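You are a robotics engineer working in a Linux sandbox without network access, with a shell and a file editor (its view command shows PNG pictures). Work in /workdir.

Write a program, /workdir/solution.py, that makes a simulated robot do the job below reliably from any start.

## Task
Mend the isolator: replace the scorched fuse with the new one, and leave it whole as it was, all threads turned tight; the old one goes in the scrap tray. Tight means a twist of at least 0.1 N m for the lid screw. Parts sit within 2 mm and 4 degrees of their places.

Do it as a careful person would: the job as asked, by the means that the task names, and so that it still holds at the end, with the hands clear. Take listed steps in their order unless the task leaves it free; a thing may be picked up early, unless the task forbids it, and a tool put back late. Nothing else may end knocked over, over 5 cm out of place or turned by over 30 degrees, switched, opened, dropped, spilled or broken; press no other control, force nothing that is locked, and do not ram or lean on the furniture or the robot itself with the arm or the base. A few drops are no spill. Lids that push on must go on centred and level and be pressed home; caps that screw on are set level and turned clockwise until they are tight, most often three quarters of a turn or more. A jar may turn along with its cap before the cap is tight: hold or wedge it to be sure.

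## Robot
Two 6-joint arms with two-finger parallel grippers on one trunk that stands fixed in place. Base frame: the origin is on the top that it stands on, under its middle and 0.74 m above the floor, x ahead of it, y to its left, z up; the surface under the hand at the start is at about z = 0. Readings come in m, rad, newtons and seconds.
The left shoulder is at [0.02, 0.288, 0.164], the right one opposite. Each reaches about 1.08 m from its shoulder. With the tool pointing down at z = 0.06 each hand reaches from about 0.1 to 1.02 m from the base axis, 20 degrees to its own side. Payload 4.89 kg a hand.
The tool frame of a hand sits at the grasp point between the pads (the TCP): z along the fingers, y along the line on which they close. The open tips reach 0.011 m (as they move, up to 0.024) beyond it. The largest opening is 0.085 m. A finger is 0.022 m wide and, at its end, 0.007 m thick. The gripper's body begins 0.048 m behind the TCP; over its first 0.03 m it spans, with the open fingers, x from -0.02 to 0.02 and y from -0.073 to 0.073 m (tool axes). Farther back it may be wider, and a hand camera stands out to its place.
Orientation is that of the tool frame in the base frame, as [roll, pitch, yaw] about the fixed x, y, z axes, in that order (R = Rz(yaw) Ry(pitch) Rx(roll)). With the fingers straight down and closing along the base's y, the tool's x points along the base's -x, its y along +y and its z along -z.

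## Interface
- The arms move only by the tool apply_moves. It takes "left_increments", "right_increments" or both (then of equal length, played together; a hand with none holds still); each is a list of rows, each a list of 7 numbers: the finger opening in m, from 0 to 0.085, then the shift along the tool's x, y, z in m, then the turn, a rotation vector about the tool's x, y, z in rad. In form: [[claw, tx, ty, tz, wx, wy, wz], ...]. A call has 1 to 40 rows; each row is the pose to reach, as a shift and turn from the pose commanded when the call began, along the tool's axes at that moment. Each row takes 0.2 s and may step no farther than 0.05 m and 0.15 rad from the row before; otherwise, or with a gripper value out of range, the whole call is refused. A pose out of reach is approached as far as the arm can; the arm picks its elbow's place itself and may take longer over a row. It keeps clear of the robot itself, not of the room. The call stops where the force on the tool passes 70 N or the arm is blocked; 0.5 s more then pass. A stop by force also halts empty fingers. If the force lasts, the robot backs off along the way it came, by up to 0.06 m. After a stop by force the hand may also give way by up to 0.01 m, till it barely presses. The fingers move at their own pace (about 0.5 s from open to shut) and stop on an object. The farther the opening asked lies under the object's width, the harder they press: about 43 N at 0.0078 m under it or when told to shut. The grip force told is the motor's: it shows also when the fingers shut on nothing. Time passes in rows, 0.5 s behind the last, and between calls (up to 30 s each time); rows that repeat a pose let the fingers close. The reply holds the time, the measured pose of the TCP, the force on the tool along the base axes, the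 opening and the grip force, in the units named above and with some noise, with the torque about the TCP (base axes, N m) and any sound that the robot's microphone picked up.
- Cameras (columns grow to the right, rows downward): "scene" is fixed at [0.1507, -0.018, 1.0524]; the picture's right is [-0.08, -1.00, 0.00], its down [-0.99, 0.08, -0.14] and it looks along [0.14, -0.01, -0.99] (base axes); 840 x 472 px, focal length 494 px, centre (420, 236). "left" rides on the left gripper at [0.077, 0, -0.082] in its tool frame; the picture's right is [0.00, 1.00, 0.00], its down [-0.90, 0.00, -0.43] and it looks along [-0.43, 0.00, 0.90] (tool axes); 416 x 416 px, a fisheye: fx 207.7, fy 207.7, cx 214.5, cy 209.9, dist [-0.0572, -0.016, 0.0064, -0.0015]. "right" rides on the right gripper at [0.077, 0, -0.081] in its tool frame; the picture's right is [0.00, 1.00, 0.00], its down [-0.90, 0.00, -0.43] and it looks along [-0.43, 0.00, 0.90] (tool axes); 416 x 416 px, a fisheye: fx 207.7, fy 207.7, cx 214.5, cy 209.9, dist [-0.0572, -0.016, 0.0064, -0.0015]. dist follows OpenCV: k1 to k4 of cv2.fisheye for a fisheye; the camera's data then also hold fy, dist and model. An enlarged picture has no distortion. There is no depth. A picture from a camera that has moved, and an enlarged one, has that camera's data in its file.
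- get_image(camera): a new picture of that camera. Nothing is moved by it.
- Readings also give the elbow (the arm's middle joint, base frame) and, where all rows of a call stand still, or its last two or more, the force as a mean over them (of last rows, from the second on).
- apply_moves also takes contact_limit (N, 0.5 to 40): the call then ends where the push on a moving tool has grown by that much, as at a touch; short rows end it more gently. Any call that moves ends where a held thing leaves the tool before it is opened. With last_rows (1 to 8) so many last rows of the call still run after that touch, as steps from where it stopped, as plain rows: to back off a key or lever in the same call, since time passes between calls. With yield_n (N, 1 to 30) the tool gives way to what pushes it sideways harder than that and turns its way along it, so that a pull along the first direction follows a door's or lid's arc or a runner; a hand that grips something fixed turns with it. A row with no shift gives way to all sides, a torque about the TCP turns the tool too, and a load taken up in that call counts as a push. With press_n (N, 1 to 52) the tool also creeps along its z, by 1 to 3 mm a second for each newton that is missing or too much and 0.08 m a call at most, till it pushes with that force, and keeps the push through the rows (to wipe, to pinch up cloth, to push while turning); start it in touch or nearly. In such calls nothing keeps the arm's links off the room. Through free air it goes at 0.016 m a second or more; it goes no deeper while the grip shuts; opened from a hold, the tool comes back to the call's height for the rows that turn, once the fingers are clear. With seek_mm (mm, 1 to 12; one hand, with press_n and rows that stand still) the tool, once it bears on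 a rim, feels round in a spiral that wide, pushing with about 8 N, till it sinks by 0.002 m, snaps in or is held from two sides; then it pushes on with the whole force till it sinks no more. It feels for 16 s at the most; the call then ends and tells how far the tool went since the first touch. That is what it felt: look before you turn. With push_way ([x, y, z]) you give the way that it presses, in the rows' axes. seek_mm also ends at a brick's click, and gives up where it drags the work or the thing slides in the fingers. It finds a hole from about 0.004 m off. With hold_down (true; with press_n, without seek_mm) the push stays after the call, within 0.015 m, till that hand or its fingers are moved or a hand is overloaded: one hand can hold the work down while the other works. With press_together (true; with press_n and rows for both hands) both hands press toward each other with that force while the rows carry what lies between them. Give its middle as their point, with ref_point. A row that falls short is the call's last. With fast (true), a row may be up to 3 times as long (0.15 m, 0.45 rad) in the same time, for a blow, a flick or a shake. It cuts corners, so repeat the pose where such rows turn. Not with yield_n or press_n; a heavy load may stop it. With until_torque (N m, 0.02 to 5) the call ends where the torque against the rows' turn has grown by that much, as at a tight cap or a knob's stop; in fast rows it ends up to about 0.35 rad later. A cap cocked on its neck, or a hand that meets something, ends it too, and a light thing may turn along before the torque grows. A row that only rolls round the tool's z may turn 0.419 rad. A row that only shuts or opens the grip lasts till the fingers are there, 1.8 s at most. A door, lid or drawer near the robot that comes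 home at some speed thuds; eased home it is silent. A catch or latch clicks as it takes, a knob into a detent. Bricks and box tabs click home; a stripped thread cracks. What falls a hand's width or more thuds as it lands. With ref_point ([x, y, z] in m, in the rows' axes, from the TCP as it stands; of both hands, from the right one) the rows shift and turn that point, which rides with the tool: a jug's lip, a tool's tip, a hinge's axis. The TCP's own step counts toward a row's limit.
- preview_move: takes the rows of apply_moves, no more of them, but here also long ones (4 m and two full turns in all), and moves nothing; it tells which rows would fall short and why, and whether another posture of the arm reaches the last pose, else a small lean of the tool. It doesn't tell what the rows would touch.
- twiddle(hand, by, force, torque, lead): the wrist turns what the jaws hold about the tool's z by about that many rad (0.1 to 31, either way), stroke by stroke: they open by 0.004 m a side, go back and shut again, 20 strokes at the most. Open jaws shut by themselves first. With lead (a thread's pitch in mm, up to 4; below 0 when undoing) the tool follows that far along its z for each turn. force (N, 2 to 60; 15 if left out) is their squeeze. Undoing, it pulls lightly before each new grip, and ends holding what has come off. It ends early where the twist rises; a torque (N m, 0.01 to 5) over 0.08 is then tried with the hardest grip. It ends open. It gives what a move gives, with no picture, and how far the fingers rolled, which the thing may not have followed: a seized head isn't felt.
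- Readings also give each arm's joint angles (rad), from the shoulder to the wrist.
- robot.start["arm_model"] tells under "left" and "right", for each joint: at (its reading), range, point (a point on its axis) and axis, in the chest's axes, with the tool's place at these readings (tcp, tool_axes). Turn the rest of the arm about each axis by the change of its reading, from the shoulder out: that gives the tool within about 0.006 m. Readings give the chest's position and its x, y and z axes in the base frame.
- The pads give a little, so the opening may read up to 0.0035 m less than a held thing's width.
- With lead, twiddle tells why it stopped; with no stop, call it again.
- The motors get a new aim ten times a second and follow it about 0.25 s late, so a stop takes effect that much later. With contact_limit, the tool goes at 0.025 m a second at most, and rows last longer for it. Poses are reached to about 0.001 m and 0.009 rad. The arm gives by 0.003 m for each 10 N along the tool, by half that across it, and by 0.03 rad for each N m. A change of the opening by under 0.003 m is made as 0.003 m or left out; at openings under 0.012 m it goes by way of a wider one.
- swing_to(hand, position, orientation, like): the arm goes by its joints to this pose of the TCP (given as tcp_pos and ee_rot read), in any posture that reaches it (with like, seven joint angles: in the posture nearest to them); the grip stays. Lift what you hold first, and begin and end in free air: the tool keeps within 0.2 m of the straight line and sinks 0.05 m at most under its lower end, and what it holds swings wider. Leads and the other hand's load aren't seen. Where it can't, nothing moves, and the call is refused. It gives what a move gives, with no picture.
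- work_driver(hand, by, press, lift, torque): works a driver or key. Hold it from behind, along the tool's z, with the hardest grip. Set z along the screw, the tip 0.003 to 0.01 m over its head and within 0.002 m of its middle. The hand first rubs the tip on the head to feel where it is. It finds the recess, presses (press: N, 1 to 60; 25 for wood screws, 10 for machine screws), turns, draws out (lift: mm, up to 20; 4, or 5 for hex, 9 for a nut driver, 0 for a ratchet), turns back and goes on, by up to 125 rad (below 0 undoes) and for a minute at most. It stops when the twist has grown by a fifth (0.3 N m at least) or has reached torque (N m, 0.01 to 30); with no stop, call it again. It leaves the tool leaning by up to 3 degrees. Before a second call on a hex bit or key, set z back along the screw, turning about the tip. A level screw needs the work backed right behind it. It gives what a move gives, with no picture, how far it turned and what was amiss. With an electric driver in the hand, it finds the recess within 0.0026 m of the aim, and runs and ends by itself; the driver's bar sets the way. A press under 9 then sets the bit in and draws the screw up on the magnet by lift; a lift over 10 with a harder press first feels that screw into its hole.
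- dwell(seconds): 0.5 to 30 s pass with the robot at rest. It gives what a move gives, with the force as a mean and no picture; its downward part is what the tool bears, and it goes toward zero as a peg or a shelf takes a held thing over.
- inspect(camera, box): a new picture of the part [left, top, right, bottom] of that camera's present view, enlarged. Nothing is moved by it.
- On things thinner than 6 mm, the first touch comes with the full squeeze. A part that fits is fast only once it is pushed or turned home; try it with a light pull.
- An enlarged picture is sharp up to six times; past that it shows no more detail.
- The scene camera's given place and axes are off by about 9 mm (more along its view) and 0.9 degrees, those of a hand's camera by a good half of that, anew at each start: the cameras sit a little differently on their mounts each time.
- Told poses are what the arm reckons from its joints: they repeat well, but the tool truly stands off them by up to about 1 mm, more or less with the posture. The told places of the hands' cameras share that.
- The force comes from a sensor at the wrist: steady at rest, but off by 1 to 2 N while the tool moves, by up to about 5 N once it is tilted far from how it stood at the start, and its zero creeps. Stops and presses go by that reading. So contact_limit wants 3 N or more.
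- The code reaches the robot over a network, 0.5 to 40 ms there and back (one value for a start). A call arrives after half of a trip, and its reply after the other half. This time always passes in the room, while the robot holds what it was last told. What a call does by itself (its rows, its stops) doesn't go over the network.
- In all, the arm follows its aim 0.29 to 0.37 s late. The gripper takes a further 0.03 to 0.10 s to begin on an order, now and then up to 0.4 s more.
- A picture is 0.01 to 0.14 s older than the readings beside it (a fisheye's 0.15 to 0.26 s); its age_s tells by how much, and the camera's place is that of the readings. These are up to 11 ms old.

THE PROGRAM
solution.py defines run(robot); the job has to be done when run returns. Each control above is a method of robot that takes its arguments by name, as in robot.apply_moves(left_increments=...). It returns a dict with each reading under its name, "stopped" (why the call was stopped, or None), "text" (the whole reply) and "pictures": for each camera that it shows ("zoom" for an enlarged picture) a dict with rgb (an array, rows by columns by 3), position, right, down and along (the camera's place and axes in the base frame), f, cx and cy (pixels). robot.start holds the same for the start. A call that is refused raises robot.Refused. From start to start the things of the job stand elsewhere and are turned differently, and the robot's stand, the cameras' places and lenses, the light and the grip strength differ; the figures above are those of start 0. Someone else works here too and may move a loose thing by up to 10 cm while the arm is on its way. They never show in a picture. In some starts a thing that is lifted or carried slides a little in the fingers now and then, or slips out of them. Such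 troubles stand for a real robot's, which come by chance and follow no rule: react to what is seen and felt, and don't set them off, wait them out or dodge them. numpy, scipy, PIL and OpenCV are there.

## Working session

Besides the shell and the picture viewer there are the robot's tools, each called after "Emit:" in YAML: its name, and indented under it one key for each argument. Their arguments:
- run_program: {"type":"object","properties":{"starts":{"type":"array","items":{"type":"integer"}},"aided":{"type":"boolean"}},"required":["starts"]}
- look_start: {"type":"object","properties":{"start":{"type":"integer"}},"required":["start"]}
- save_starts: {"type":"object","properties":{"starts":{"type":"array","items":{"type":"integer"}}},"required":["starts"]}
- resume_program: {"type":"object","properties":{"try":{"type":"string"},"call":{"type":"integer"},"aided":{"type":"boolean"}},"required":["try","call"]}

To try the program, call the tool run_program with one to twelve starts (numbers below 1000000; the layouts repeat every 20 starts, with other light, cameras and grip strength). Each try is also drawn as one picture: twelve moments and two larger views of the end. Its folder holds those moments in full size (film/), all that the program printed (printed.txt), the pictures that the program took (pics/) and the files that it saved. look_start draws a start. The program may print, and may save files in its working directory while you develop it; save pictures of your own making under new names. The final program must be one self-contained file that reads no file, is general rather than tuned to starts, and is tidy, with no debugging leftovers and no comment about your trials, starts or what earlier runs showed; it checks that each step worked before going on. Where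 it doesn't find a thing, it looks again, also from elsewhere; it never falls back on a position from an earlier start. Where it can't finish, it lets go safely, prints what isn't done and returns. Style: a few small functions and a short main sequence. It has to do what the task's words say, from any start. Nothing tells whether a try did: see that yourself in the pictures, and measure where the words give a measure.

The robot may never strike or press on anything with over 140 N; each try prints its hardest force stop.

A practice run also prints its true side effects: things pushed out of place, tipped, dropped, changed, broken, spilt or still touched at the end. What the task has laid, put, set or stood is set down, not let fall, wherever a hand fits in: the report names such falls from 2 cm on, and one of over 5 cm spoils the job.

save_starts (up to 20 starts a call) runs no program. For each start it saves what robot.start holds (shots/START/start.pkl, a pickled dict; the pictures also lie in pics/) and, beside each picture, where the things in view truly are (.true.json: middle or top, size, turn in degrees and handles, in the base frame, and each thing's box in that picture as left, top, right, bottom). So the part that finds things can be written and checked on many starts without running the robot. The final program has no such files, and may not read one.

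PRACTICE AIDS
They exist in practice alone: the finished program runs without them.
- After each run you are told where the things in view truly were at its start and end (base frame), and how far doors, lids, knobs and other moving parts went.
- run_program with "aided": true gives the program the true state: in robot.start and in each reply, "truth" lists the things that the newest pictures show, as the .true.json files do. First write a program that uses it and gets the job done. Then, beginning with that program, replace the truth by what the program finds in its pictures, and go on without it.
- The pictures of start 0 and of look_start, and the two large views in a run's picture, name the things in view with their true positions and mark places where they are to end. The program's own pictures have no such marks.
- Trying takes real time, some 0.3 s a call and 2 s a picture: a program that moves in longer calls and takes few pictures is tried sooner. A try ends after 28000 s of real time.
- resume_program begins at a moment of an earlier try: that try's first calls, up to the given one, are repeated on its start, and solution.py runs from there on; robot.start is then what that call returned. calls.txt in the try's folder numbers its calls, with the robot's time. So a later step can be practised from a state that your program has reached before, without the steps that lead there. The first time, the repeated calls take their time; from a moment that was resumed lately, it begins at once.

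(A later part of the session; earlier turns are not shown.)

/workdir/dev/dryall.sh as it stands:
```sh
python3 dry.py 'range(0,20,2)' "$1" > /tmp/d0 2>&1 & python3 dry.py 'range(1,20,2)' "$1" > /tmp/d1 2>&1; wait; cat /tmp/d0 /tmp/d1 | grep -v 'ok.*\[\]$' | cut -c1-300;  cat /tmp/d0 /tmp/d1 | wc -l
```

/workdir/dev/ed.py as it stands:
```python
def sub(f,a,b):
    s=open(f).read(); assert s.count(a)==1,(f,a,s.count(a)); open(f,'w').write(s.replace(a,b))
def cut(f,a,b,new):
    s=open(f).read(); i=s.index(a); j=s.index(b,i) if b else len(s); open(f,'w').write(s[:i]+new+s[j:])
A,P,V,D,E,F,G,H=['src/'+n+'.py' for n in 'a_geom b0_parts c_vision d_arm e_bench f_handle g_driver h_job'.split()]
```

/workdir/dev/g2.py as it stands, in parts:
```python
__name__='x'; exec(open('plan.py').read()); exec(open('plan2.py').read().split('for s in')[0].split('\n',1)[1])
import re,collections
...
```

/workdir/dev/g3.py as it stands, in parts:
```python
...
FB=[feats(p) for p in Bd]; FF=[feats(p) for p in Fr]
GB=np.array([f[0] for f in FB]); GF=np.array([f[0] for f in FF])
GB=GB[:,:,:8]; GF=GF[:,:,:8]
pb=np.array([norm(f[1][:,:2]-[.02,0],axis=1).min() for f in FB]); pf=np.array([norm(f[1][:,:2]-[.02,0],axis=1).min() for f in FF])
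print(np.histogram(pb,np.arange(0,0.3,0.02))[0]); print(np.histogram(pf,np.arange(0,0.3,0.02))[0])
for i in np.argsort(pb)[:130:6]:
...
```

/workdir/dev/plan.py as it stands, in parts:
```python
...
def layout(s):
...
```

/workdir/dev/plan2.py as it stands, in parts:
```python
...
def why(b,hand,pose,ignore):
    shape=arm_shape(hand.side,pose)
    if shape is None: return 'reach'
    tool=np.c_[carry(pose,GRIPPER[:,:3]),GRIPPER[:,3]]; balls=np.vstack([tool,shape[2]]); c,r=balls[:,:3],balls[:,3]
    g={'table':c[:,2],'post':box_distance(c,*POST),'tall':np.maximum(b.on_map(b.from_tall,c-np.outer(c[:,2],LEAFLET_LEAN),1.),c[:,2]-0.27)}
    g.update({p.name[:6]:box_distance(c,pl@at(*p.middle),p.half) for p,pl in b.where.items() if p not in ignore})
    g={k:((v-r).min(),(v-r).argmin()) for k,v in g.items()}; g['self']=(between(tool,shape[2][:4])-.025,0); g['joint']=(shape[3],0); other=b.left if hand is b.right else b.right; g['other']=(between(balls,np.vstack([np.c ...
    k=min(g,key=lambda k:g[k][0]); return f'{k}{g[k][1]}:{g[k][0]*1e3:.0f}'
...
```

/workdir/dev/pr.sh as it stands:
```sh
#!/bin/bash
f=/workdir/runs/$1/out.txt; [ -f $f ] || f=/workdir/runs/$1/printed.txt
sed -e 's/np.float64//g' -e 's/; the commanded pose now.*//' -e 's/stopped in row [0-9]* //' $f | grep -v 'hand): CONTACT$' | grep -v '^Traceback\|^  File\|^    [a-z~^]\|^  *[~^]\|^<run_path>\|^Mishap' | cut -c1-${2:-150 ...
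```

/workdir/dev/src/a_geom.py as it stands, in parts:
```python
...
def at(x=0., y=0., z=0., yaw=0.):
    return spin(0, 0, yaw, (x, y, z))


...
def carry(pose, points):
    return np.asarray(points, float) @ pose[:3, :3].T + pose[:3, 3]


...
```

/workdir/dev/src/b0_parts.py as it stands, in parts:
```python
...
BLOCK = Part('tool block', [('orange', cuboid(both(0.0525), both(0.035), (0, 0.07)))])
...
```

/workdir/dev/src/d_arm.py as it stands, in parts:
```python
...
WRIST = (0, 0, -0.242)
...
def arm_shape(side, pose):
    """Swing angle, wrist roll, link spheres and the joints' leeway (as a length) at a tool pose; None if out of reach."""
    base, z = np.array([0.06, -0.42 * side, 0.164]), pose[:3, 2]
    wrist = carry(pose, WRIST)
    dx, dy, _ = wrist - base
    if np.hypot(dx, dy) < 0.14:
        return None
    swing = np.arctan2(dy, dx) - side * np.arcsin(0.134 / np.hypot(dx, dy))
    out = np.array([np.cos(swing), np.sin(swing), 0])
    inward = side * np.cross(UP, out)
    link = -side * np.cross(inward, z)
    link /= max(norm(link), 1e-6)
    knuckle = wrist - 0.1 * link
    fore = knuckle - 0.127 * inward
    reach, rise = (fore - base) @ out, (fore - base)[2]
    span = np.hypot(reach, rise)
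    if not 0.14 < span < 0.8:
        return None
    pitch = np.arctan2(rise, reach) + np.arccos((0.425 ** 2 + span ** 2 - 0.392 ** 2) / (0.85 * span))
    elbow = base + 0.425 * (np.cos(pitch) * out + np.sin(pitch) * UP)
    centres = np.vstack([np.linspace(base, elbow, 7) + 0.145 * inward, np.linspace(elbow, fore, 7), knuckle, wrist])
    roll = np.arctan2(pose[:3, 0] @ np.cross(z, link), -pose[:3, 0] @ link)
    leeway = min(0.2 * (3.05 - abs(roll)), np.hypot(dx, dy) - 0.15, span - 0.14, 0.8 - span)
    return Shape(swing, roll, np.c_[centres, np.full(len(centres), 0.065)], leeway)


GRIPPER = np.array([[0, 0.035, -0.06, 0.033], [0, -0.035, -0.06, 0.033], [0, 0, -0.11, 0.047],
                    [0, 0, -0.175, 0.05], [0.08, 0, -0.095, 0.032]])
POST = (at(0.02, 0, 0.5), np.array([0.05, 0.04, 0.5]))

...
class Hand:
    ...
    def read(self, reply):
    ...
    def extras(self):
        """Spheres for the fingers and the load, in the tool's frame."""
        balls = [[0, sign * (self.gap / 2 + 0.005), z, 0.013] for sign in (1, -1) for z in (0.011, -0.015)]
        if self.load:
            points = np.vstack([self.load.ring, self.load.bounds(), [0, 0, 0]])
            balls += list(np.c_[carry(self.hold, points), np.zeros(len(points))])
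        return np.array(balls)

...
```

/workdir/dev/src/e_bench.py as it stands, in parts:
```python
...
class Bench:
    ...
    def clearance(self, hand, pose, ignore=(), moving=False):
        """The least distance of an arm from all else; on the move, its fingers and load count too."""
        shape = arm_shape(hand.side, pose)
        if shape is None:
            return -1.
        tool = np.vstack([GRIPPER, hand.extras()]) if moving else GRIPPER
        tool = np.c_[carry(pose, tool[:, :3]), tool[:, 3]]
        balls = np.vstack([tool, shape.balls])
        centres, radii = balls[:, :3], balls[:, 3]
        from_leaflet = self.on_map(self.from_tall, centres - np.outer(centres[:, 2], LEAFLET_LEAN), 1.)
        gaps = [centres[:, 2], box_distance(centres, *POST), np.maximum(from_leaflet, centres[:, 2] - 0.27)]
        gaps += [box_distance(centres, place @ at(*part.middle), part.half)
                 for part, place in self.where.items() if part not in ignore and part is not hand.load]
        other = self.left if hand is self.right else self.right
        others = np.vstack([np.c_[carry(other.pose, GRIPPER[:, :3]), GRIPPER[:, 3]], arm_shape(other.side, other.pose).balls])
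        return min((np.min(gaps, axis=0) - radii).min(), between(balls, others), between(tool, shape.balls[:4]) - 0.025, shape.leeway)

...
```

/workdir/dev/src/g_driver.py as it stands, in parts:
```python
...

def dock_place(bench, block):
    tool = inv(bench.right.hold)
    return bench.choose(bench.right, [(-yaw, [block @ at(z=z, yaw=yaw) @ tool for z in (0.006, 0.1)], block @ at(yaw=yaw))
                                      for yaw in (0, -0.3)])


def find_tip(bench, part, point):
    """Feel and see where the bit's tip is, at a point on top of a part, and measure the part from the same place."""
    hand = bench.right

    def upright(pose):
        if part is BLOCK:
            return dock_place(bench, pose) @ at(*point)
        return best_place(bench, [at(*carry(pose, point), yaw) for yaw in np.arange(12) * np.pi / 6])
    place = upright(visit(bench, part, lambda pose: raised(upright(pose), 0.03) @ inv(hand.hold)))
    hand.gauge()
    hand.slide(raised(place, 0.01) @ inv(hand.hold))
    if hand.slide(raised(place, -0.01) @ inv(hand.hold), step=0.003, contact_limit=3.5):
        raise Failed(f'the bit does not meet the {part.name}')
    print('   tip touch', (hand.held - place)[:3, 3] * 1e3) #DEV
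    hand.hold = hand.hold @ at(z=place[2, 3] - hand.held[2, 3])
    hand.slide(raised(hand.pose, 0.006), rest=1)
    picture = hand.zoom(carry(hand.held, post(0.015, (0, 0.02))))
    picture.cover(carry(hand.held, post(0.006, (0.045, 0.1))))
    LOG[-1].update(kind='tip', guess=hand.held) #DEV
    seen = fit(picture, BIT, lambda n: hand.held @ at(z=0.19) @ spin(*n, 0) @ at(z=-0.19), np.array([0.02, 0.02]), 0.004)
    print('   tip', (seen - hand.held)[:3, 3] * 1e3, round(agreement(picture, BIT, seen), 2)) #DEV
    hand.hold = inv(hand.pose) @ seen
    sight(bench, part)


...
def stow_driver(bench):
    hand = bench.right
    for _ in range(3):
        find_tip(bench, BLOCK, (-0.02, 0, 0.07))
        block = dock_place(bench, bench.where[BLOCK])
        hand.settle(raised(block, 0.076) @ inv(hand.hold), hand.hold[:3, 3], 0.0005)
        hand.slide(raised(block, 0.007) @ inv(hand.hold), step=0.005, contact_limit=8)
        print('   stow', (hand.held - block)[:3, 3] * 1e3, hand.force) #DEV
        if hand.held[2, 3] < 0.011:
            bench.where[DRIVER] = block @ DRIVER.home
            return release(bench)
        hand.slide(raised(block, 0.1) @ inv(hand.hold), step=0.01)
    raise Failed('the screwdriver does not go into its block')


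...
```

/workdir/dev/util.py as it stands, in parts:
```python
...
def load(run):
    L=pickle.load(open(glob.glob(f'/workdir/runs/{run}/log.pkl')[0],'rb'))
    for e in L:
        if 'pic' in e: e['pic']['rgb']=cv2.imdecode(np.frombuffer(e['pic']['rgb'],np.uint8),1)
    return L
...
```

View /tmp/a.png

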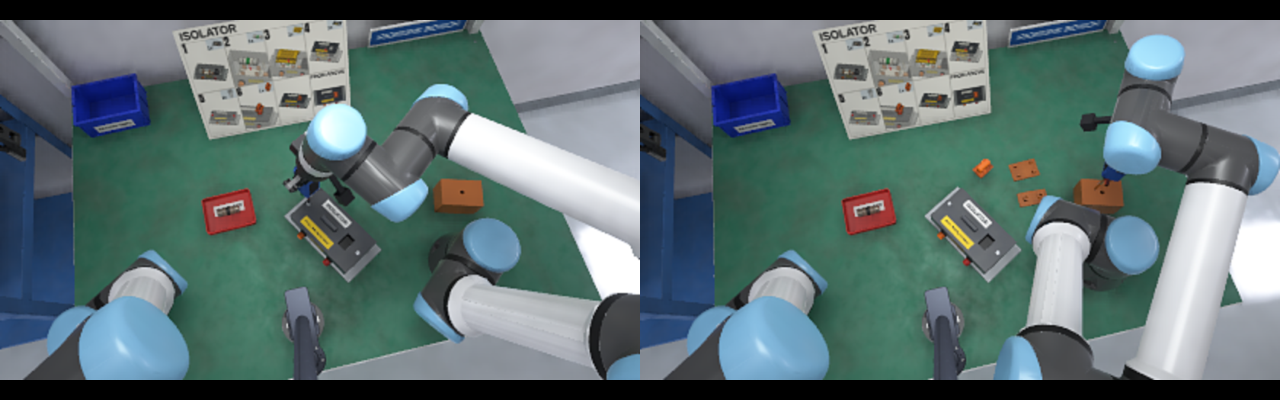

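```bash
cd /workdir/dev; python3 - <<'EOF'
from ed import *
cut('g3.py',"print(np.histogram(pb",None,'''def extra(p,f):
    s=arm_shape(1,p); c=s.balls[:,:3]
    return [norm(f[1][:,:2]-[-0.1,0],axis=1).min(),norm(c[13]-[.06,-.42,.164]),norm(carry(p,WRIST)[:2]-[.06,-.42])]
XB=np.c_[GB.reshape(len(GB),-1),[extra(p,f) for p,f in zip(Bd,FB)]]; XF=np.c_[GF.reshape(len(GF),-1),[extra(p,f) for p,f in zip(Fr,FF)]]
names=[a+'-'+b for a in ('col','sh','up','fore') for b in 'tcp tip+ tip- body+ body- mid neck cam'.split()]+['pole','span','r']
lo=np.percentile(XB,0.5,axis=0); left=np.ones(len(XB),bool)
for _ in range(9):
    hit=(XB<lo+0.008)&left[:,None]; k=hit.sum(0).argmax(); print(names[k],lo[k].round(3),hit[:,k].sum(),'free below',(XF[:,k]<lo[k]).sum()); left&=~hit[:,k]
print(left.sum())
for i in np.where(left)[0][:40:2]:
    p=Bd[i]; s=arm_shape(1,p); e=XB[i]-lo; c=s.balls[:,:3]; k=np.argsort(e)[:2]
    print(p[:3,3].round(2),'sw',round(s.swing,2),'roll',round(s.roll,2),[(names[j],round(e[j],3)) for j in k],'span',XB[i,-2].round(3),'knuckle-up',norm(FB[i][1]-c[14],axis=1).min().round(3),'knuckle',c[14].round(2))
''')
EOF
python3 g3.py | sed 's/np.float64//g'
```

```text
pole 0.08 59 free below 2
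span 0.151 53 free below 1
sh-tip- 0.089 38 free below 4
sh-tip+ 0.089 32 free below 3
sh-cam 0.096 21 free below 0
r 0.154 7 free below 101
col-tip+ 0.114 3 free below 2
sh-mid 0.145 3 free below 2
up-tcp 0.097 3 free below 6
140
[ 0.25 -0.34  0.17] sw -0.44 roll -0.76 [('sh-tip-', (0.011)), ('up-tip-', (0.013))] span 0.262 knuckle-up 0.237 knuckle [ 0.17 -0.32  0.42]
[ 0.24 -0.33  0.3 ] sw -1.1 roll 2.6 [('up-tip+', (0.012)), ('r', (0.013))] span 0.387 knuckle-up 0.326 knuckle [ 0.18 -0.37  0.55]
[ 0.24 -0.49  0.15] sw -1.11 roll 0.61 [('col-cam', (0.012)), ('sh-cam', (0.016))] span 0.233 knuckle-up 0.213 knuckle [ 0.2  -0.4   0.39]
[ 0.3  -0.46  0.28] sw -0.67 roll -0.18 [('pole', (0.008)), ('r', (0.026))] span 0.299 knuckle-up 0.266 knuckle [ 0.17 -0.33  0.46]
[ 0.18 -0.27  0.21] sw 0.01 roll -0.64 [('sh-tip-', (0.01)), ('up-tip-', (0.013))] span 0.299 knuckle-up 0.266 knuckle [ 0.1  -0.29  0.46]
[ 0.25 -0.48  0.15] sw -1.02 roll -2.07 [('up-body-', (0.013)), ('sh-body-', (0.02))] span 0.237 knuckle-up 0.216 knuckle [ 0.2  -0.4   0.39]
[ 0.23 -0.5   0.27] sw -1.21 roll -1.7 [('r', (0.036)), ('fore-neck', (0.037))] span 0.354 knuckle-up 0.305 knuckle [ 0.2  -0.41  0.52]
[ 0.25 -0.4   0.19] sw -0.68 roll -2.38 [('pole', (0.009)), ('up-tip-', (0.019))] span 0.268 knuckle-up 0.242 knuckle [ 0.17 -0.34  0.43]
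[ 0.36 -0.44  0.2 ] sw -0.97 roll 1.19 [('pole', (0.023)), ('r', (0.047))] span 0.24 knuckle-up 0.219 knuckle [ 0.2  -0.39  0.4 ]
[ 0.23 -0.38  0.24] sw -0.67 roll -1.89 [('pole', (0.009)), ('up-tip-', (0.011))] span 0.32 knuckle-up 0.282 knuckle [ 0.15 -0.32  0.48]
[ 0.21 -0.37  0.29] sw -1.1 roll -0.3 [('r', (0.012)), ('up-tcp', (0.025))] span 0.39 knuckle-up 0.329 knuckle [ 0.18 -0.36  0.55]
[ 0.22 -0.33  0.22] sw -0.32 roll -2.21 [('up-tip-', (0.008)), ('sh-tip-', (0.01))] span 0.3 knuckle-up 0.267 knuckle [ 0.12 -0.3   0.46]
[ 0.15 -0.31  0.11] sw 0.36 roll -2.61 [('up-body-', (0.009)), ('sh-body-', (0.014))] span 0.23 knuckle-up 0.21 knuckle [ 0.12 -0.25  0.36]
[ 0.12 -0.52  0.25] sw -1.2 roll -1.88 [('fore-neck', (0.011)), ('col-tip-', (0.013))] span 0.315 knuckle-up 0.278 knuckle [ 0.2  -0.41  0.48]
[ 0.22 -0.32  0.2 ] sw -0.39 roll 2.77 [('sh-tip+', (0.011)), ('sh-tcp', (0.02))] span 0.295 knuckle-up 0.263 knuckle [ 0.16 -0.32  0.45]
[ 0.24 -0.48  0.17] sw -1.06 roll -0.31 [('up-cam', (0.024)), ('sh-cam', (0.026))] span 0.255 knuckle-up 0.231 knuckle [ 0.2  -0.39  0.42]
[ 0.2  -0.28  0.11] sw 0.04 roll -0.92 [('up-body-', (0.006)), ('sh-body-', (0.008))] span 0.196 knuckle-up 0.181 knuckle [ 0.1  -0.28  0.35]
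[ 0.2  -0.37  0.2 ] sw 0.06 roll -1.19 [('col-tip-', (0.006)), ('sh-tip-', (0.01))] span 0.243 knuckle-up 0.222 knuckle [ 0.06 -0.29  0.41]
[ 0.21 -0.54  0.17] sw -1.22 roll 2.02 [('col-body+', (0.024)), ('sh-tip+', (0.028))] span 0.242 knuckle-up 0.22 knuckle [ 0.2  -0.42  0.4 ]
[ 0.21 -0.32  0.17] sw -0.03 roll 1.15 [('sh-tip+', (0.013)), ('up-tip+', (0.016))] span 0.255 knuckle-up 0.231 knuckle [ 0.12 -0.29  0.41]
```

```bash
cd /workdir/dev; python3 - <<'EOF'
from ed import *
sub(D,"POST = (at(0.02, 0, 0.5), np.array([0.05, 0.04, 0.5]))","POST = (at(-0.025, 0, 0.5), np.array([0.095, 0.04, 0.5]))")
sub(D,"centres = np.vstack([np.linspace(base","centres = np.vstack([base, np.linspace(base")
sub(D,"np.hypot(dx, dy) - 0.15, span - 0.14,","np.hypot(dx, dy) - 0.16, span - 0.16,")
sub(E,'''        tool = np.vstack([GRIPPER, hand.extras()]) if moving else GRIPPER
        tool = np.c_[carry(pose, tool[:, :3]), tool[:, 3]]
        balls = np.vstack([tool, shape.balls])
''','''        tool = np.vstack([GRIPPER, hand.extras()])
        tool = np.c_[carry(pose, tool[:, :3]), tool[:, 3]]
        balls = np.vstack([tool if moving else tool[:len(GRIPPER)], shape.balls])
''')
sub(E,"shape.balls[:4]) - 0.025","shape.balls[:5]) - 0.025")
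sub('plan2.py',"shape[2][:4]","shape[2][:5]")
cut(G,'def dock_place(','def find_tip(','')
sub(G,"dock_place(bench, pose) @ at(*point)","pose @ at(*point)")
sub(G,"dock_place(bench, bench.where[BLOCK])","bench.where[BLOCK]")
EOF
python3 - <<'EOF'
import os; os.chdir('/workdir/dev')
__name__='x'; exec(open('plan.py').read()); exec(open('plan2.py').read().split('for s in')[0].split('\n',1)[1])
Bd,Fr=pickle.load(open('/tmp/bd.pkl','rb')); b,T=layout(1); b.where={}; b.from_tall=b.from_tall*0+1
c=np.array([b.clearance(b.right,p) for p in Bd]); print(np.percentile(c,[0,10,25,50,75,90,95,100]))
for i in np.argsort(-c)[:6]: p=Bd[i]; s=arm_shape(1,p); print(c[i].round(3),p[:3,3],round(s.swing,2),round(s.roll,2),np.arccos(-p[2,2]).round(2))
EOF
bash dryall.sh '[None]'; cut -c1-150 /tmp/d0 /tmp/d1 | sed 's/np.float64//g' | cut -c1-90
```

```text
[-0.0735 -0.052  -0.0263 -0.0163 -0.0056  0.0005  0.0035  0.029 ]
0.029 [ 0.19   -0.3693  0.0731] 0.17 -2.32 0.58
0.012 [ 0.161  -0.3544  0.1064] 0.19 -2.69 0.73
0.011 [ 0.2558 -0.3497  0.1535] -0.36 -1.87 0.0
0.009 [ 0.1831 -0.2878  0.1558] 0.25 -1.92 0.16
0.009 [ 0.2505 -0.3936  0.1079] -0.43 1.71 0.13
0.009 [ 0.1434 -0.3136  0.0839] 0.48 -2.47 0.5
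19  FAIL press the new fuse: the way is blocked['park', 'lower', 'travel'] right [ 0.0466 -0.1703  0.0817] [0.3286 0.0975 0.0887] 27/40 -0.039 post4:-39 (np.float64(1.0), np.float64(0.26), np.float64(0.079), np.float64(1.0), np.float64(0.26), np.float64(0.029)) 818 5s []
20
0  ok ((1.0), (0.26), (0.099), (1.0), (0.26), (0.099)) 1392 4s []
2  ok ((1.0), (0.26), (0.065), (1.0), (0.26), (0.065)) 1484 5s []
4  ok ((1.0), (0.75), (0.005), (1.0), (0.75), (0.005)) 1502 5s []
6  ok ((1.0), (0.45), (0.05), (1.0), (0.45), (0.05)) 1458 5s []
8  ok ((1.0), (0.26), (0.05), (1.0), (0.26), (0.05)) 1467 4s []
10  ok ((1.0), (0.45), (0.056), (1.0), (0.45), (0.056)) 1476 5s []
12  ok ((1.0), (0.26), (0.053), (1.0), (0.26), (0.053)) 1415 4s []
14  ok ((1.0), (0.45), (0.028), (1.0), (0.45), (0.028)) 1442 5s []
16  ok ((1.0), (0.45), (0.029), (1.0), (0.45), (0.029)) 1542 6s []
18  ok ((1.0), (0.26), (0.099), (1.0), (0.26), (0.099)) 1427 5s []
1  ok ((1.0), (0.45), (0.037), (1.0), (0.45), (0.037)) 1469 5s []
3  ok ((1.0), (0.26), (0.092), (1.0), (0.26), (0.092)) 1516 6s []
5  ok ((1.0), (0.26), (0.069), (1.0), (0.26), (0.069)) 1444 4s []
7  ok ((1.0), (0.26), (0.058), (1.0), (0.26), (0.058)) 1526 6s []
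9  ok ((1.0), (0.6), (0.039), (1.0), (0.6), (0.039)) 1432 5s []
11  ok ((1.0), (0.45), (0.051), (1.0), (0.45), (0.051)) 1581 6s []
13  ok ((1.0), (0.26), (0.08), (1.0), (0.26), (0.08)) 1407 4s []
15  ok ((1.0), (0.26), (0.099), (1.0), (0.26), (0.099)) 1533 5s []
17  ok ((1.0), (0.26), (0.079), (1.0), (0.26), (0.079)) 1539 6s []
19  FAIL press the new fuse: the way is blocked['park', 'lower', 'travel'] right [ 0.0466 
```

```bash
cd /workdir/dev; ./pr.sh 037_start14 170 | sed -n '/take the guard off/,$p' | head -40; echo; ./pr.sh 037_start4 170 | sed -n '/DROP/,$p' | head -12
```

```text
== take the guard off 149 246
   sight isolator [ 0.366  -1.0234] [-0.04  0.72  0.88]
grasp        [154 t256] r p[ 0.3184 -0.0609  0.0554] F[-1.   0.6  0.3] M[-0.09 -0.13  0.01] gap 0.0439
   bias guard [-1.0543  0.2606  0.5885] 0.88
   [158 t265] heard: thud | (right hand): the held thing left the tool
!! mishap 158 265 something slipped out of the fingers
!! tight -0.007 [ 0.5703 -0.4159  0.35  ]
!! tight -0.006 [ 0.5703 -0.4159  0.35  ]
!! tight -0.007 [ 0.5703 -0.4159  0.35  ]
   fallen guard 0.04 0.87 [ 0.6636 -0.3674  0.0105] [120.8984   1.5147]
      T [('yellow fuse ', [0.664, -0.368, 0.007], -59.0, 180, None)]
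!! tight -0.013 [ 0.6636 -0.3674  0.27  ]
!! tight -0.007 [ 0.6636 -0.3674  0.27  ]
   fallen guard 0.04 0.93 [ 0.6635 -0.3666  0.009 ] [120.6012   3.1639]
      T [('yellow fuse ', [0.664, -0.368, 0.007], -59.0, 180, None)]
!! choose -0.059 [ 0.6642 -0.3591  0.1443]
!! mishap 178 310 there is no room for the arm
!! tight 0.005 [ 0.6635 -0.3666  0.27  ]
!! tight -0.013 [ 0.6635 -0.3666  0.27  ]
!! tight -0.007 [ 0.6635 -0.3666  0.27  ]
   fallen guard 0.04 0.93 [ 0.6632 -0.3662  0.0094] [120.8001   1.0997]
      T [('yellow fuse ', [0.664, -0.368, 0.007], -59.0, 180, None)]
!! choose -0.056 [ 0.6637 -0.3637  0.1448]
!! mishap 188 335 there is no room for the arm
!! tight 0.004 [ 0.6632 -0.3662  0.27  ]
!! tight -0.013 [ 0.6632 -0.3662  0.27  ]
!! tight -0.008 [ 0.6632 -0.3662  0.27  ]
   fallen guard 0.04 0.93 [ 0.6631 -0.3661  0.0069] [120.9949   1.6   ]
      T [('yellow fuse ', [0.664, -0.368, 0.007], -59.0, 180, None)]
!! choose -0.058 [ 0.6625 -0.3623  0.1423]
!! mishap 198 361 there is no room for the arm
!! tight 0.004 [ 0.6631 -0.3661  0.27  ]
!! tight -0.013 [ 0.6631 -0.3661  0.27  ]
!! tight -0.008 [ 0.6631 -0.3661  0.27  ]
   fallen guard 0.04 0.93 [ 0.6632 -0.3661  0.0096] [120.843   0.653]
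      T [('yellow fuse ', [0.664, -0.368, 0.007], -59.0, 180, None)]
!! choose -0.055 [ 0.6633 -0.3646  0.1451]
!! mishap 208 386 there is no room for the arm
Not done: take the guard off; put the scorched fuse in the scrap tray; press the new fuse in; put the guard back; put the lid back; tighten the lid screws; press the plug
== end 211 396

!! DROP plug carry 2 0.0082
!! mishap 52 95 something slipped out of the fingers
   fallen plug 0.04 0.87 [ 0.2977 -0.2718  0.0119] [-140.6655   78.3506]
      T [('orange servi', [0.277, -0.288, 0.017], -140.0, 77, None)]
   fallen plug 0.04 0.88 [ 0.2984 -0.2713  0.0122] [-140.8864   80.213 ]
      T [('orange servi', [0.277, -0.288, 0.017], -140.0, 77, None)]
!! choose -0.04 [ 0.2873 -0.4298  0.032 ]
!! mishap 68 130 there is no room for the arm
   fallen plug 0.04 0.88 [ 0.2982 -0.2713  0.0119] [-139.3972   77.8096]
      T [('orange servi', [0.277, -0.288, 0.017], -140.0, 77, None)]
!! choose -0.033 [ 0.291  -0.4285  0.0419]
!! mishap 76 152 there is no room for the arm
```

```bash
cd /workdir/dev; ./pr.sh 037_start5 170 | sed -n '/DROP/,$p' | head -16; echo;  ./pr.sh 037_start17 170 | sed -n '/put the guard back/,$p' | head -36; echo; ./pr.sh 037_start12 170 | sed -n '/DROP/,$p' | head -22
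```

```text
!! DROP lid lift 0.09 -0.0081
!! mishap 142 226 something slipped out of the fingers
   fallen lid 0.04 0.73 [ 0.3578 -0.0923  0.0464] [-56.1175   1.0136]
      T [('isolator lid', [0.358, -0.092, 0.059], -56.0, 0, None), ('lid screw', [0.309, -0.019, 0.053], -64.0, 0, None), ('lid screw', [0.407, -0.165, 0.053], 100.0, 0, 
grasp        [159 t258] r p[ 0.3522 -0.0839  0.0817] F[0.4 0.7 0.6] M[-0.08  0.07  0.  ] gap 0.012
!! mishap 163 264 the lid does not come out
   fallen lid 0.04 0.74 [ 0.358  -0.0926  0.0463] [-55.9789   0.5966]
      T [('isolator lid', [0.358, -0.092, 0.059], -56.0, 0, None), ('lid screw', [0.309, -0.019, 0.053], -64.0, 0, None), ('lid screw', [0.407, -0.165, 0.053], 100.0, 0, 
grasp        [178 t293] r p[ 0.3522 -0.0844  0.0821] F[-0.1 -0.3  0.5] M[0.18 0.07 0.06] gap 0.012
!! mishap 182 299 the lid does not come out
   fallen lid 0.04 0.74 [ 0.3578 -0.0925  0.0458] [-55.6766   0.9526]
      T [('isolator lid', [0.358, -0.092, 0.059], -56.0, 0, None), ('lid screw', [0.309, -0.019, 0.053], -64.0, 0, None), ('lid screw', [0.407, -0.165, 0.053], 100.0, 0, 
grasp        [197 t329] r p[ 0.3519 -0.0845  0.0815] F[ 0.3 -0.1  0.4] M[0.06 0.06 0.01] gap 0.012
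!! mishap 201 334 the lid does not come out
   fallen lid 0.04 0.74 [ 0.3574 -0.0926  0.046 ] [-55.8644   0.4128]
      T [('isolator lid', [0.358, -0.092, 0.059], -56.0, 0, None), ('lid screw', [0.309, -0.019, 0.053], -64.0, 0, None), ('lid screw', [0.407, -0.165, 0.053], 100.0, 0, 

== put the guard back 291 476
   sight isolator [-0.2004 -0.1867] [0.03 0.79 0.86]
   sight guard [0.3048 0.6724] [0.23 0.75 0.96]
!! pinch guard 0.0078 0.0581
   sight guard [  4.5536 -19.9901] [-1.03  0.32  0.05]
   spot guard (array([ 0.502, -0.159,  0.   ]), (167.0)) 0.9375754594802856
   sight guard [-4.471  -1.2423] [-0.91  0.73  0.97]
grasp        [311 t501] r p[ 0.4972 -0.1599  0.0262] F[-0.5 -1.1 -0.3] M[ 0.17 -0.1  -0.03] gap 0.044
   bias guard [-0.0221 -0.2486  0.905 ] 0.92
   gauge guard [0.01 0.84 0.77] [-0.1  7.1  0.5] [-0.1  7.1  0.5]
   settled [ 0.0069  0.2869 16.0275]
   touched [ 0.2058 -0.0644 -0.2718] [-0.2 -0.2  1. ]
   pressed [ 0.3262  0.333  -0.471 ] [-2.5 -1.8 10.6]
== put the lid back 323 521
   sight isolator [0.0058 0.0134] [0.05 0.75 0.86]
   sight lid [-0.6392 -0.4263] [0.18 0.77 0.58]
grasp        [333 t535] r p[0.2514 0.1795 0.0347] F[-0.7 -0.1  0.6] M[ 0.11 -0.14 -0.03] gap 0.0119
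   bias lid [-0.4832  0.1973  0.4202] 0.89
   gauge lid [0.41 0.96 0.96] [ 0.6 -0.2  0.1] [ 0.6 -0.3  0.2]
!! DROP lid lower 0.085 -0.0112
!! mishap 341 546 something slipped out of the fingers
   fallen lid 0.04 0.73 [ 0.182  -0.0805  0.0463] [-101.6202    0.9961]
      T [('isolator lid', [0.182, -0.081, 0.059], -102.0, 0, None), ('lid screw', [0.2, 0.005, 0.053], -26.0, 0, None), ('lid screw', [0.161, -0.166, 0.06], -171.0, 30, N
grasp        [358 t581] r p[ 0.1843 -0.0712  0.0811] F[-0.2 -1.8  0.4] M[ 0.32 -0.17 -0.06] gap 0.0119
!! mishap 362 587 the lid does not come out
   fallen lid 0.04 0.75 [ 0.1819 -0.0814  0.0451] [-101.4174    0.728 ]
      T [('isolator lid', [0.182, -0.081, 0.059], -102.0, 0, None), ('lid screw', [0.2, 0.005, 0.053], -26.0, 0, None), ('lid screw', [0.165, -0.167, 0.053], -175.0, 0, N
grasp        [376 t618] r p[ 0.1841 -0.0711  0.0803] F[ 1.2 -0.9  0.6] M[ 0.21 -0.08 -0.09] gap 0.0119
!! mishap 380 624 the lid does not come out
   fallen lid 0.04 0.75 [ 0.1823 -0.0806  0.0455] [-101.3469    0.4731]
      T [('isolator lid', [0.182, -0.081, 0.059], -101.0, 0, None), ('lid screw', [0.2, 0.005, 0.053], -25.0, 0, None), ('lid screw', [0.165, -0.167, 0.053], -175.0, 0, N
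grasp        [395 t656] r p[ 0.1838 -0.0709  0.0809] F[ 2.1 -2.6 -0.1] M[ 0.23 -0.1  -0.2 ] gap 0.0119
!! mishap 399 662 the lid does not come out
   fallen lid 0.04 0.75 [ 0.1815 -0.0807  0.0465] [-102.2533    0.792 ]
      T [('isolator lid', [0.182, -0.08, 0.059], -102.0, 0, None), ('lid screw', [0.2, 0.005, 0.053], -25.0, 0, None), ('lid screw', [0.165, -0.167, 0.053], -175.0, 0, No
grasp        [414 t694] r p[ 0.1845 -0.072   0.0819] F[ 2.1 -2.3 -0.1] M[-0.01 -0.01  0.12] gap 0.0119

!! DROP new fuse lower 0.065 0.0062
!! mishap 218 355 something slipped out of the fingers
   fallen new fuse 0.04 0.92 [ 0.3594 -0.0781  0.1539] [29.9653  0.0652]
      T [('new fuse', [0.443, -0.012, 0.035], 70.0, 25, None), ('fuse rest', [0.41, -0.295, 0.009], -68.0, 0, None)]
   fallen new fuse 0.04 0.93 [ 0.423  -0.0431  0.1205] [36.0829  0.2885]
      T [('new fuse', [0.443, -0.012, 0.035], 70.0, 25, None), ('fuse rest', [0.41, -0.295, 0.009], -68.0, 0, None)]
   fallen new fuse 0.04 0.92 [0.4014 0.0483 0.1586] [-67.67     0.4686]
      T [('new fuse', [0.443, -0.012, 0.035], 70.0, 25, None), ('fuse rest', [0.41, -0.295, 0.009], -68.0, 0, None)]
   fallen new fuse 0.04 0.92 [ 0.4826 -0.0016  0.1451] [134.4543   0.2881]
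      T [('new fuse', [0.443, -0.012, 0.035], 70.0, 25, None), ('fuse rest', [0.41, -0.295, 0.009], -68.0, 0, None)]
!! tight 0.004 [ 0.4826 -0.0016  0.17  ]
   fallen new fuse 0.04 0.92 [ 0.3952 -0.0359  0.1361] [-152.1966    0.22  ]
      T [('new fuse', [0.443, -0.012, 0.035], 70.0, 25, None), ('fuse rest', [0.41, -0.295, 0.009], -68.0, 0, None)]
!! mishap 255 453 the fallen new fuse is not to be made out
   fallen new fuse 0.04 0.92 [ 0.4536 -0.1072  0.1725] [129.9858   0.1131]
      T [('new fuse', [0.443, -0.012, 0.035], 70.0, 25, None), ('fuse rest', [0.41, -0.295, 0.009], -68.0, 0, None)]
   fallen new fuse 0.04 0.92 [ 0.4273 -0.0183  0.158 ] [104.2762   0.3864]
      T [('new fuse', [0.443, -0.012, 0.035], 70.0, 25, None), ('fuse rest', [0.41, -0.295, 0.009], -68.0, 0, None)]
   fallen new fuse 0.04 0.91 [ 0.3587 -0.0849  0.086 ] [-149.7721    0.3052]
      T [('new fuse', [0.443, -0.012, 0.035], 70.0, 25, None), ('fuse rest', [0.41, -0.295, 0.009], -68.0, 0, None)]
   fallen new fuse 0.04 0.92 [ 0.4212 -0.1522  0.1719] [-50.093    0.5447]
      T [('new fuse', [0.443, -0.012, 0.035], 70.0, 25, None), ('fuse rest', [0.41, -0.295, 0.009], -68.0, 0, None)]
```

```bash
cd /workdir/dev; ./pr.sh 037_start11 150 | sed -n '/DROP/,/put the guard back/p' | grep -v settled; echo;  ./pr.sh 037_start18 150 | sed -n '/put the guard back/,/== tighten/p' | grep -v settled;  ./pr.sh 037_start18 150 | sed -n '/DROP/,$p' | head -12; python3 -c "
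exec(open('util.py').read())
for r in ('037_start14','037_start4'):
  e=[e for e in load(r) if e.get('kind')=='fallen'][0]; print(e['last'][:3,3])"
```

```text
!! DROP scorched fuse lift 0.065 0.0086
!! mishap 184 291 something slipped out of the fingers
   fallen scorched fuse 0.04 0.66 [ 0.2288 -0.0773  0.0196] [-59.4695   4.259 ]
      T [('new fuse', [0.448, -0.35, 0.011], 66.0, 0, None), ('scorched fus', [0.228, -0.077, 0.027], -60.0, 22, None), ('fuse rest', [0.35, -0.305, 0
grasp        [201 t323] r p[ 0.2299 -0.075   0.0459] F[ 0.2 -1.   0.2] M[0.13 0.05 0.01] gap 0.0218
   gauge scorched fuse [0.04 0.77 0.77] [ 1.1  2.  -0.2] [ 1.1  2.  -0.2]
   touched [0.2627 0.0188 1.0225] [ 0.3 -0.4  0.4]
   sight scorched fuse [-0.4517  0.9479] [-0.01  1.    0.97]
grasp        [221 t350] r p[ 0.4499 -0.129   0.0275] F[ 0.8 -1.3  0.7] M[0.14 0.1  0.  ] gap 0.0218
   bias scorched fuse [-0.6511  0.3078  0.4113] 0.84
   sight scrap tray [ 3.7404 -2.1703] [-2.09  0.8   0.47]
   gauge scorched fuse [0.01 0.46 0.4 ] [-0.3  7.9 -0.2] [-4.2 12.5 10.1]
   touched [-0.5026  0.0511 -0.4114] [ 0.7 -0.6  0.8]
== press the new fuse in 236 370
   sight isolator [-0.3946 -0.2175] [0.06 0.91 0.89]
   sight new fuse [2.0336 2.6796] [2.22 0.98 0.93]
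grasp        [247 t388] r p[ 0.4546 -0.3541  0.0243] F[-0.1 -1.8  3.7] M[ 0.24  0.16 -0.08] gap 0.0581
   bias new fuse [-0.025   0.1856  0.4515] 0.54
   gauge new fuse [0.31 0.52 0.52] [ 1.5 -0.8  0. ] [ 0.9 -1.5 -5.2]
   touched [-0.0444 -0.3507  1.5694] [ 0.2 -1.3  0.3]
!! choose 0.01 [ 0.24  -0.094  0.145]
   sight isolator [-0.0525  0.2704] [0.01 0.97 0.9 ]
   sight new fuse [ 0.7722 -0.3584] [0.17 0.83 0.9 ]
grasp        [271 t424] r p[ 0.4302 -0.1304  0.0262] F[ 0.8 -0.2  0.5] M[0.03 0.12 0.01] gap 0.0
!! pinch new fuse -0.0003 0.036
   sight new fuse [  2.3697 -13.0645] [8.55 0.13 0.03]
   spot new fuse (array([ 0.4144, -0.1958,  0.    ]), (63.49999999999999)) 0.963550169268269
   sight new fuse [0.7677 0.3136] [2.19 0.97 0.81]
grasp        [284 t441] r p[ 0.4153 -0.1952  0.0219] F[ 0.7 -1.2  0.4] M[0.16 0.13 0.  ] gap 0.0581
   bias new fuse [ 0.9262 -0.18   -0.7386] 0.55
   gauge new fuse [0.49 0.52 0.52] [ 0.5  0.1 -0. ] [ 2.4 -0.3  8.6]
   touched [-0.0269  0.0266  0.5995] [ 0.2 -0.2  1.1]
   sight isolator [ 0.3746 -0.1012] [-0.05  0.97  0.9 ]
   sight new fuse [ 8.9944 -3.9616] [-0.16  0.83  0.92]
   sight new fuse [0.0315 0.2173] [0.21 0.83 0.95]
grasp        [310 t478] r p[ 0.4387 -0.1329  0.0266] F[ 0.6 -0.4  0.3] M[0.05 0.09 0.  ] gap 0.0218
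   bias new fuse [-0.1343  0.1723  0.1245] 0.88
   gauge new fuse [0.5  0.67 0.35] [-1.6  1.  -0.3] [ 7.2 -6.9  4.1]
   touched [-0.3553 -0.1425  7.0002] [ 0.2 -1.4  0.1]
   pressed [-0.2783 -0.156   6.8003] [-4.9 -2.5  7.6]
   [323 t498] heard: snap
   pushed [ 0.0166  0.0994 -2.4998] [-13.2  -8.   53.1]
== put the guard back 325 501

== put the guard back 231 362
!! choose 0.01 [ 0.2678 -0.0622  0.145 ]
   sight isolator [-0.6127 -0.6624] [0.12 0.82 0.88]
   sight guard [-0.3824  0.4096] [0.08 0.74 0.98]
grasp        [241 t375] r p[ 0.4292 -0.1294  0.0265] F[-0.4 -0.6  0.8] M[0.11 0.02 0.03] gap 0.0441
   bias guard [0.6729 0.6623 0.3689] 0.9
   gauge guard [0.91 0.92 0.92] [0.  0.5 0. ] [0.  0.5 0. ]
   touched [ 0.0672 -0.1598  5.3993] [-0.1  0.5 -0.1]
   pressed [ 0.0666  0.0928 -0.3003] [-2.5 -1.2  9.5]
== put the lid back 255 395
!! choose 0.01 [ 0.2672 -0.0629  0.145 ]
   sight isolator [0.4249 0.0675] [-0.04  0.83  0.89]
   sight lid [-0.3996 -0.4836] [0.01 0.79 0.67]
grasp        [266 t412] r p[ 0.59   -0.3608  0.0355] F[-0.4 -0.3  1.1] M[ 0.12 -0.21 -0.06] gap 0.012
   bias lid [-0.3822 -0.0772 -0.1484] 0.65
   gauge lid [0.78 0.68 0.66] [0.3 0.9 1. ] [0.3 0.9 1. ]
   touched [-0.3681  0.1802  0.8613] [ 0.   0.3 -1. ]
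   pressed [0.1429 0.9391 0.0998] [-1.8 -1.6  8.9]
== tighten the lid screws 280 433
!! DROP plug lower 0.085 -0.0084
!! mishap 376 573 something slipped out of the fingers
!! tight -0.008 [ 0.2855 -0.1204  0.17  ]
   fallen plug 0.04 0.94 [ 0.2674 -0.1206  0.0332] [-88.4032   0.3852]
      T [('orange servi', [0.268, -0.12, 0.059], -89.0, 0, None)]
grasp        [393 t609] r p[ 0.2673 -0.1201  0.0911] F[0.1 0.3 1.1] M[-0.01  0.02  0.01] gap 0.016
   gauge plug [0.61 0.9  0.93] [-0.5  2.4 -0. ] [-0.5  2.4 -0.1]
   settled [ 1.2125  0.1456 13.7956]
   touched [ 0.2235 -0.3941 -0.1092] [-0.4 -0.1  1.9]
!! choose 0.01 [ 0.2674 -0.0619  0.145 ]
   sight lid [0.0455 0.027 ] [-0.02  0.74  0.92]
   sight plug [-0.1985  0.3187] [0.07 1.   0.98]
[ 0.5703 -0.4159  0.3453]
[ 0.235  -0.207   0.1273]
```

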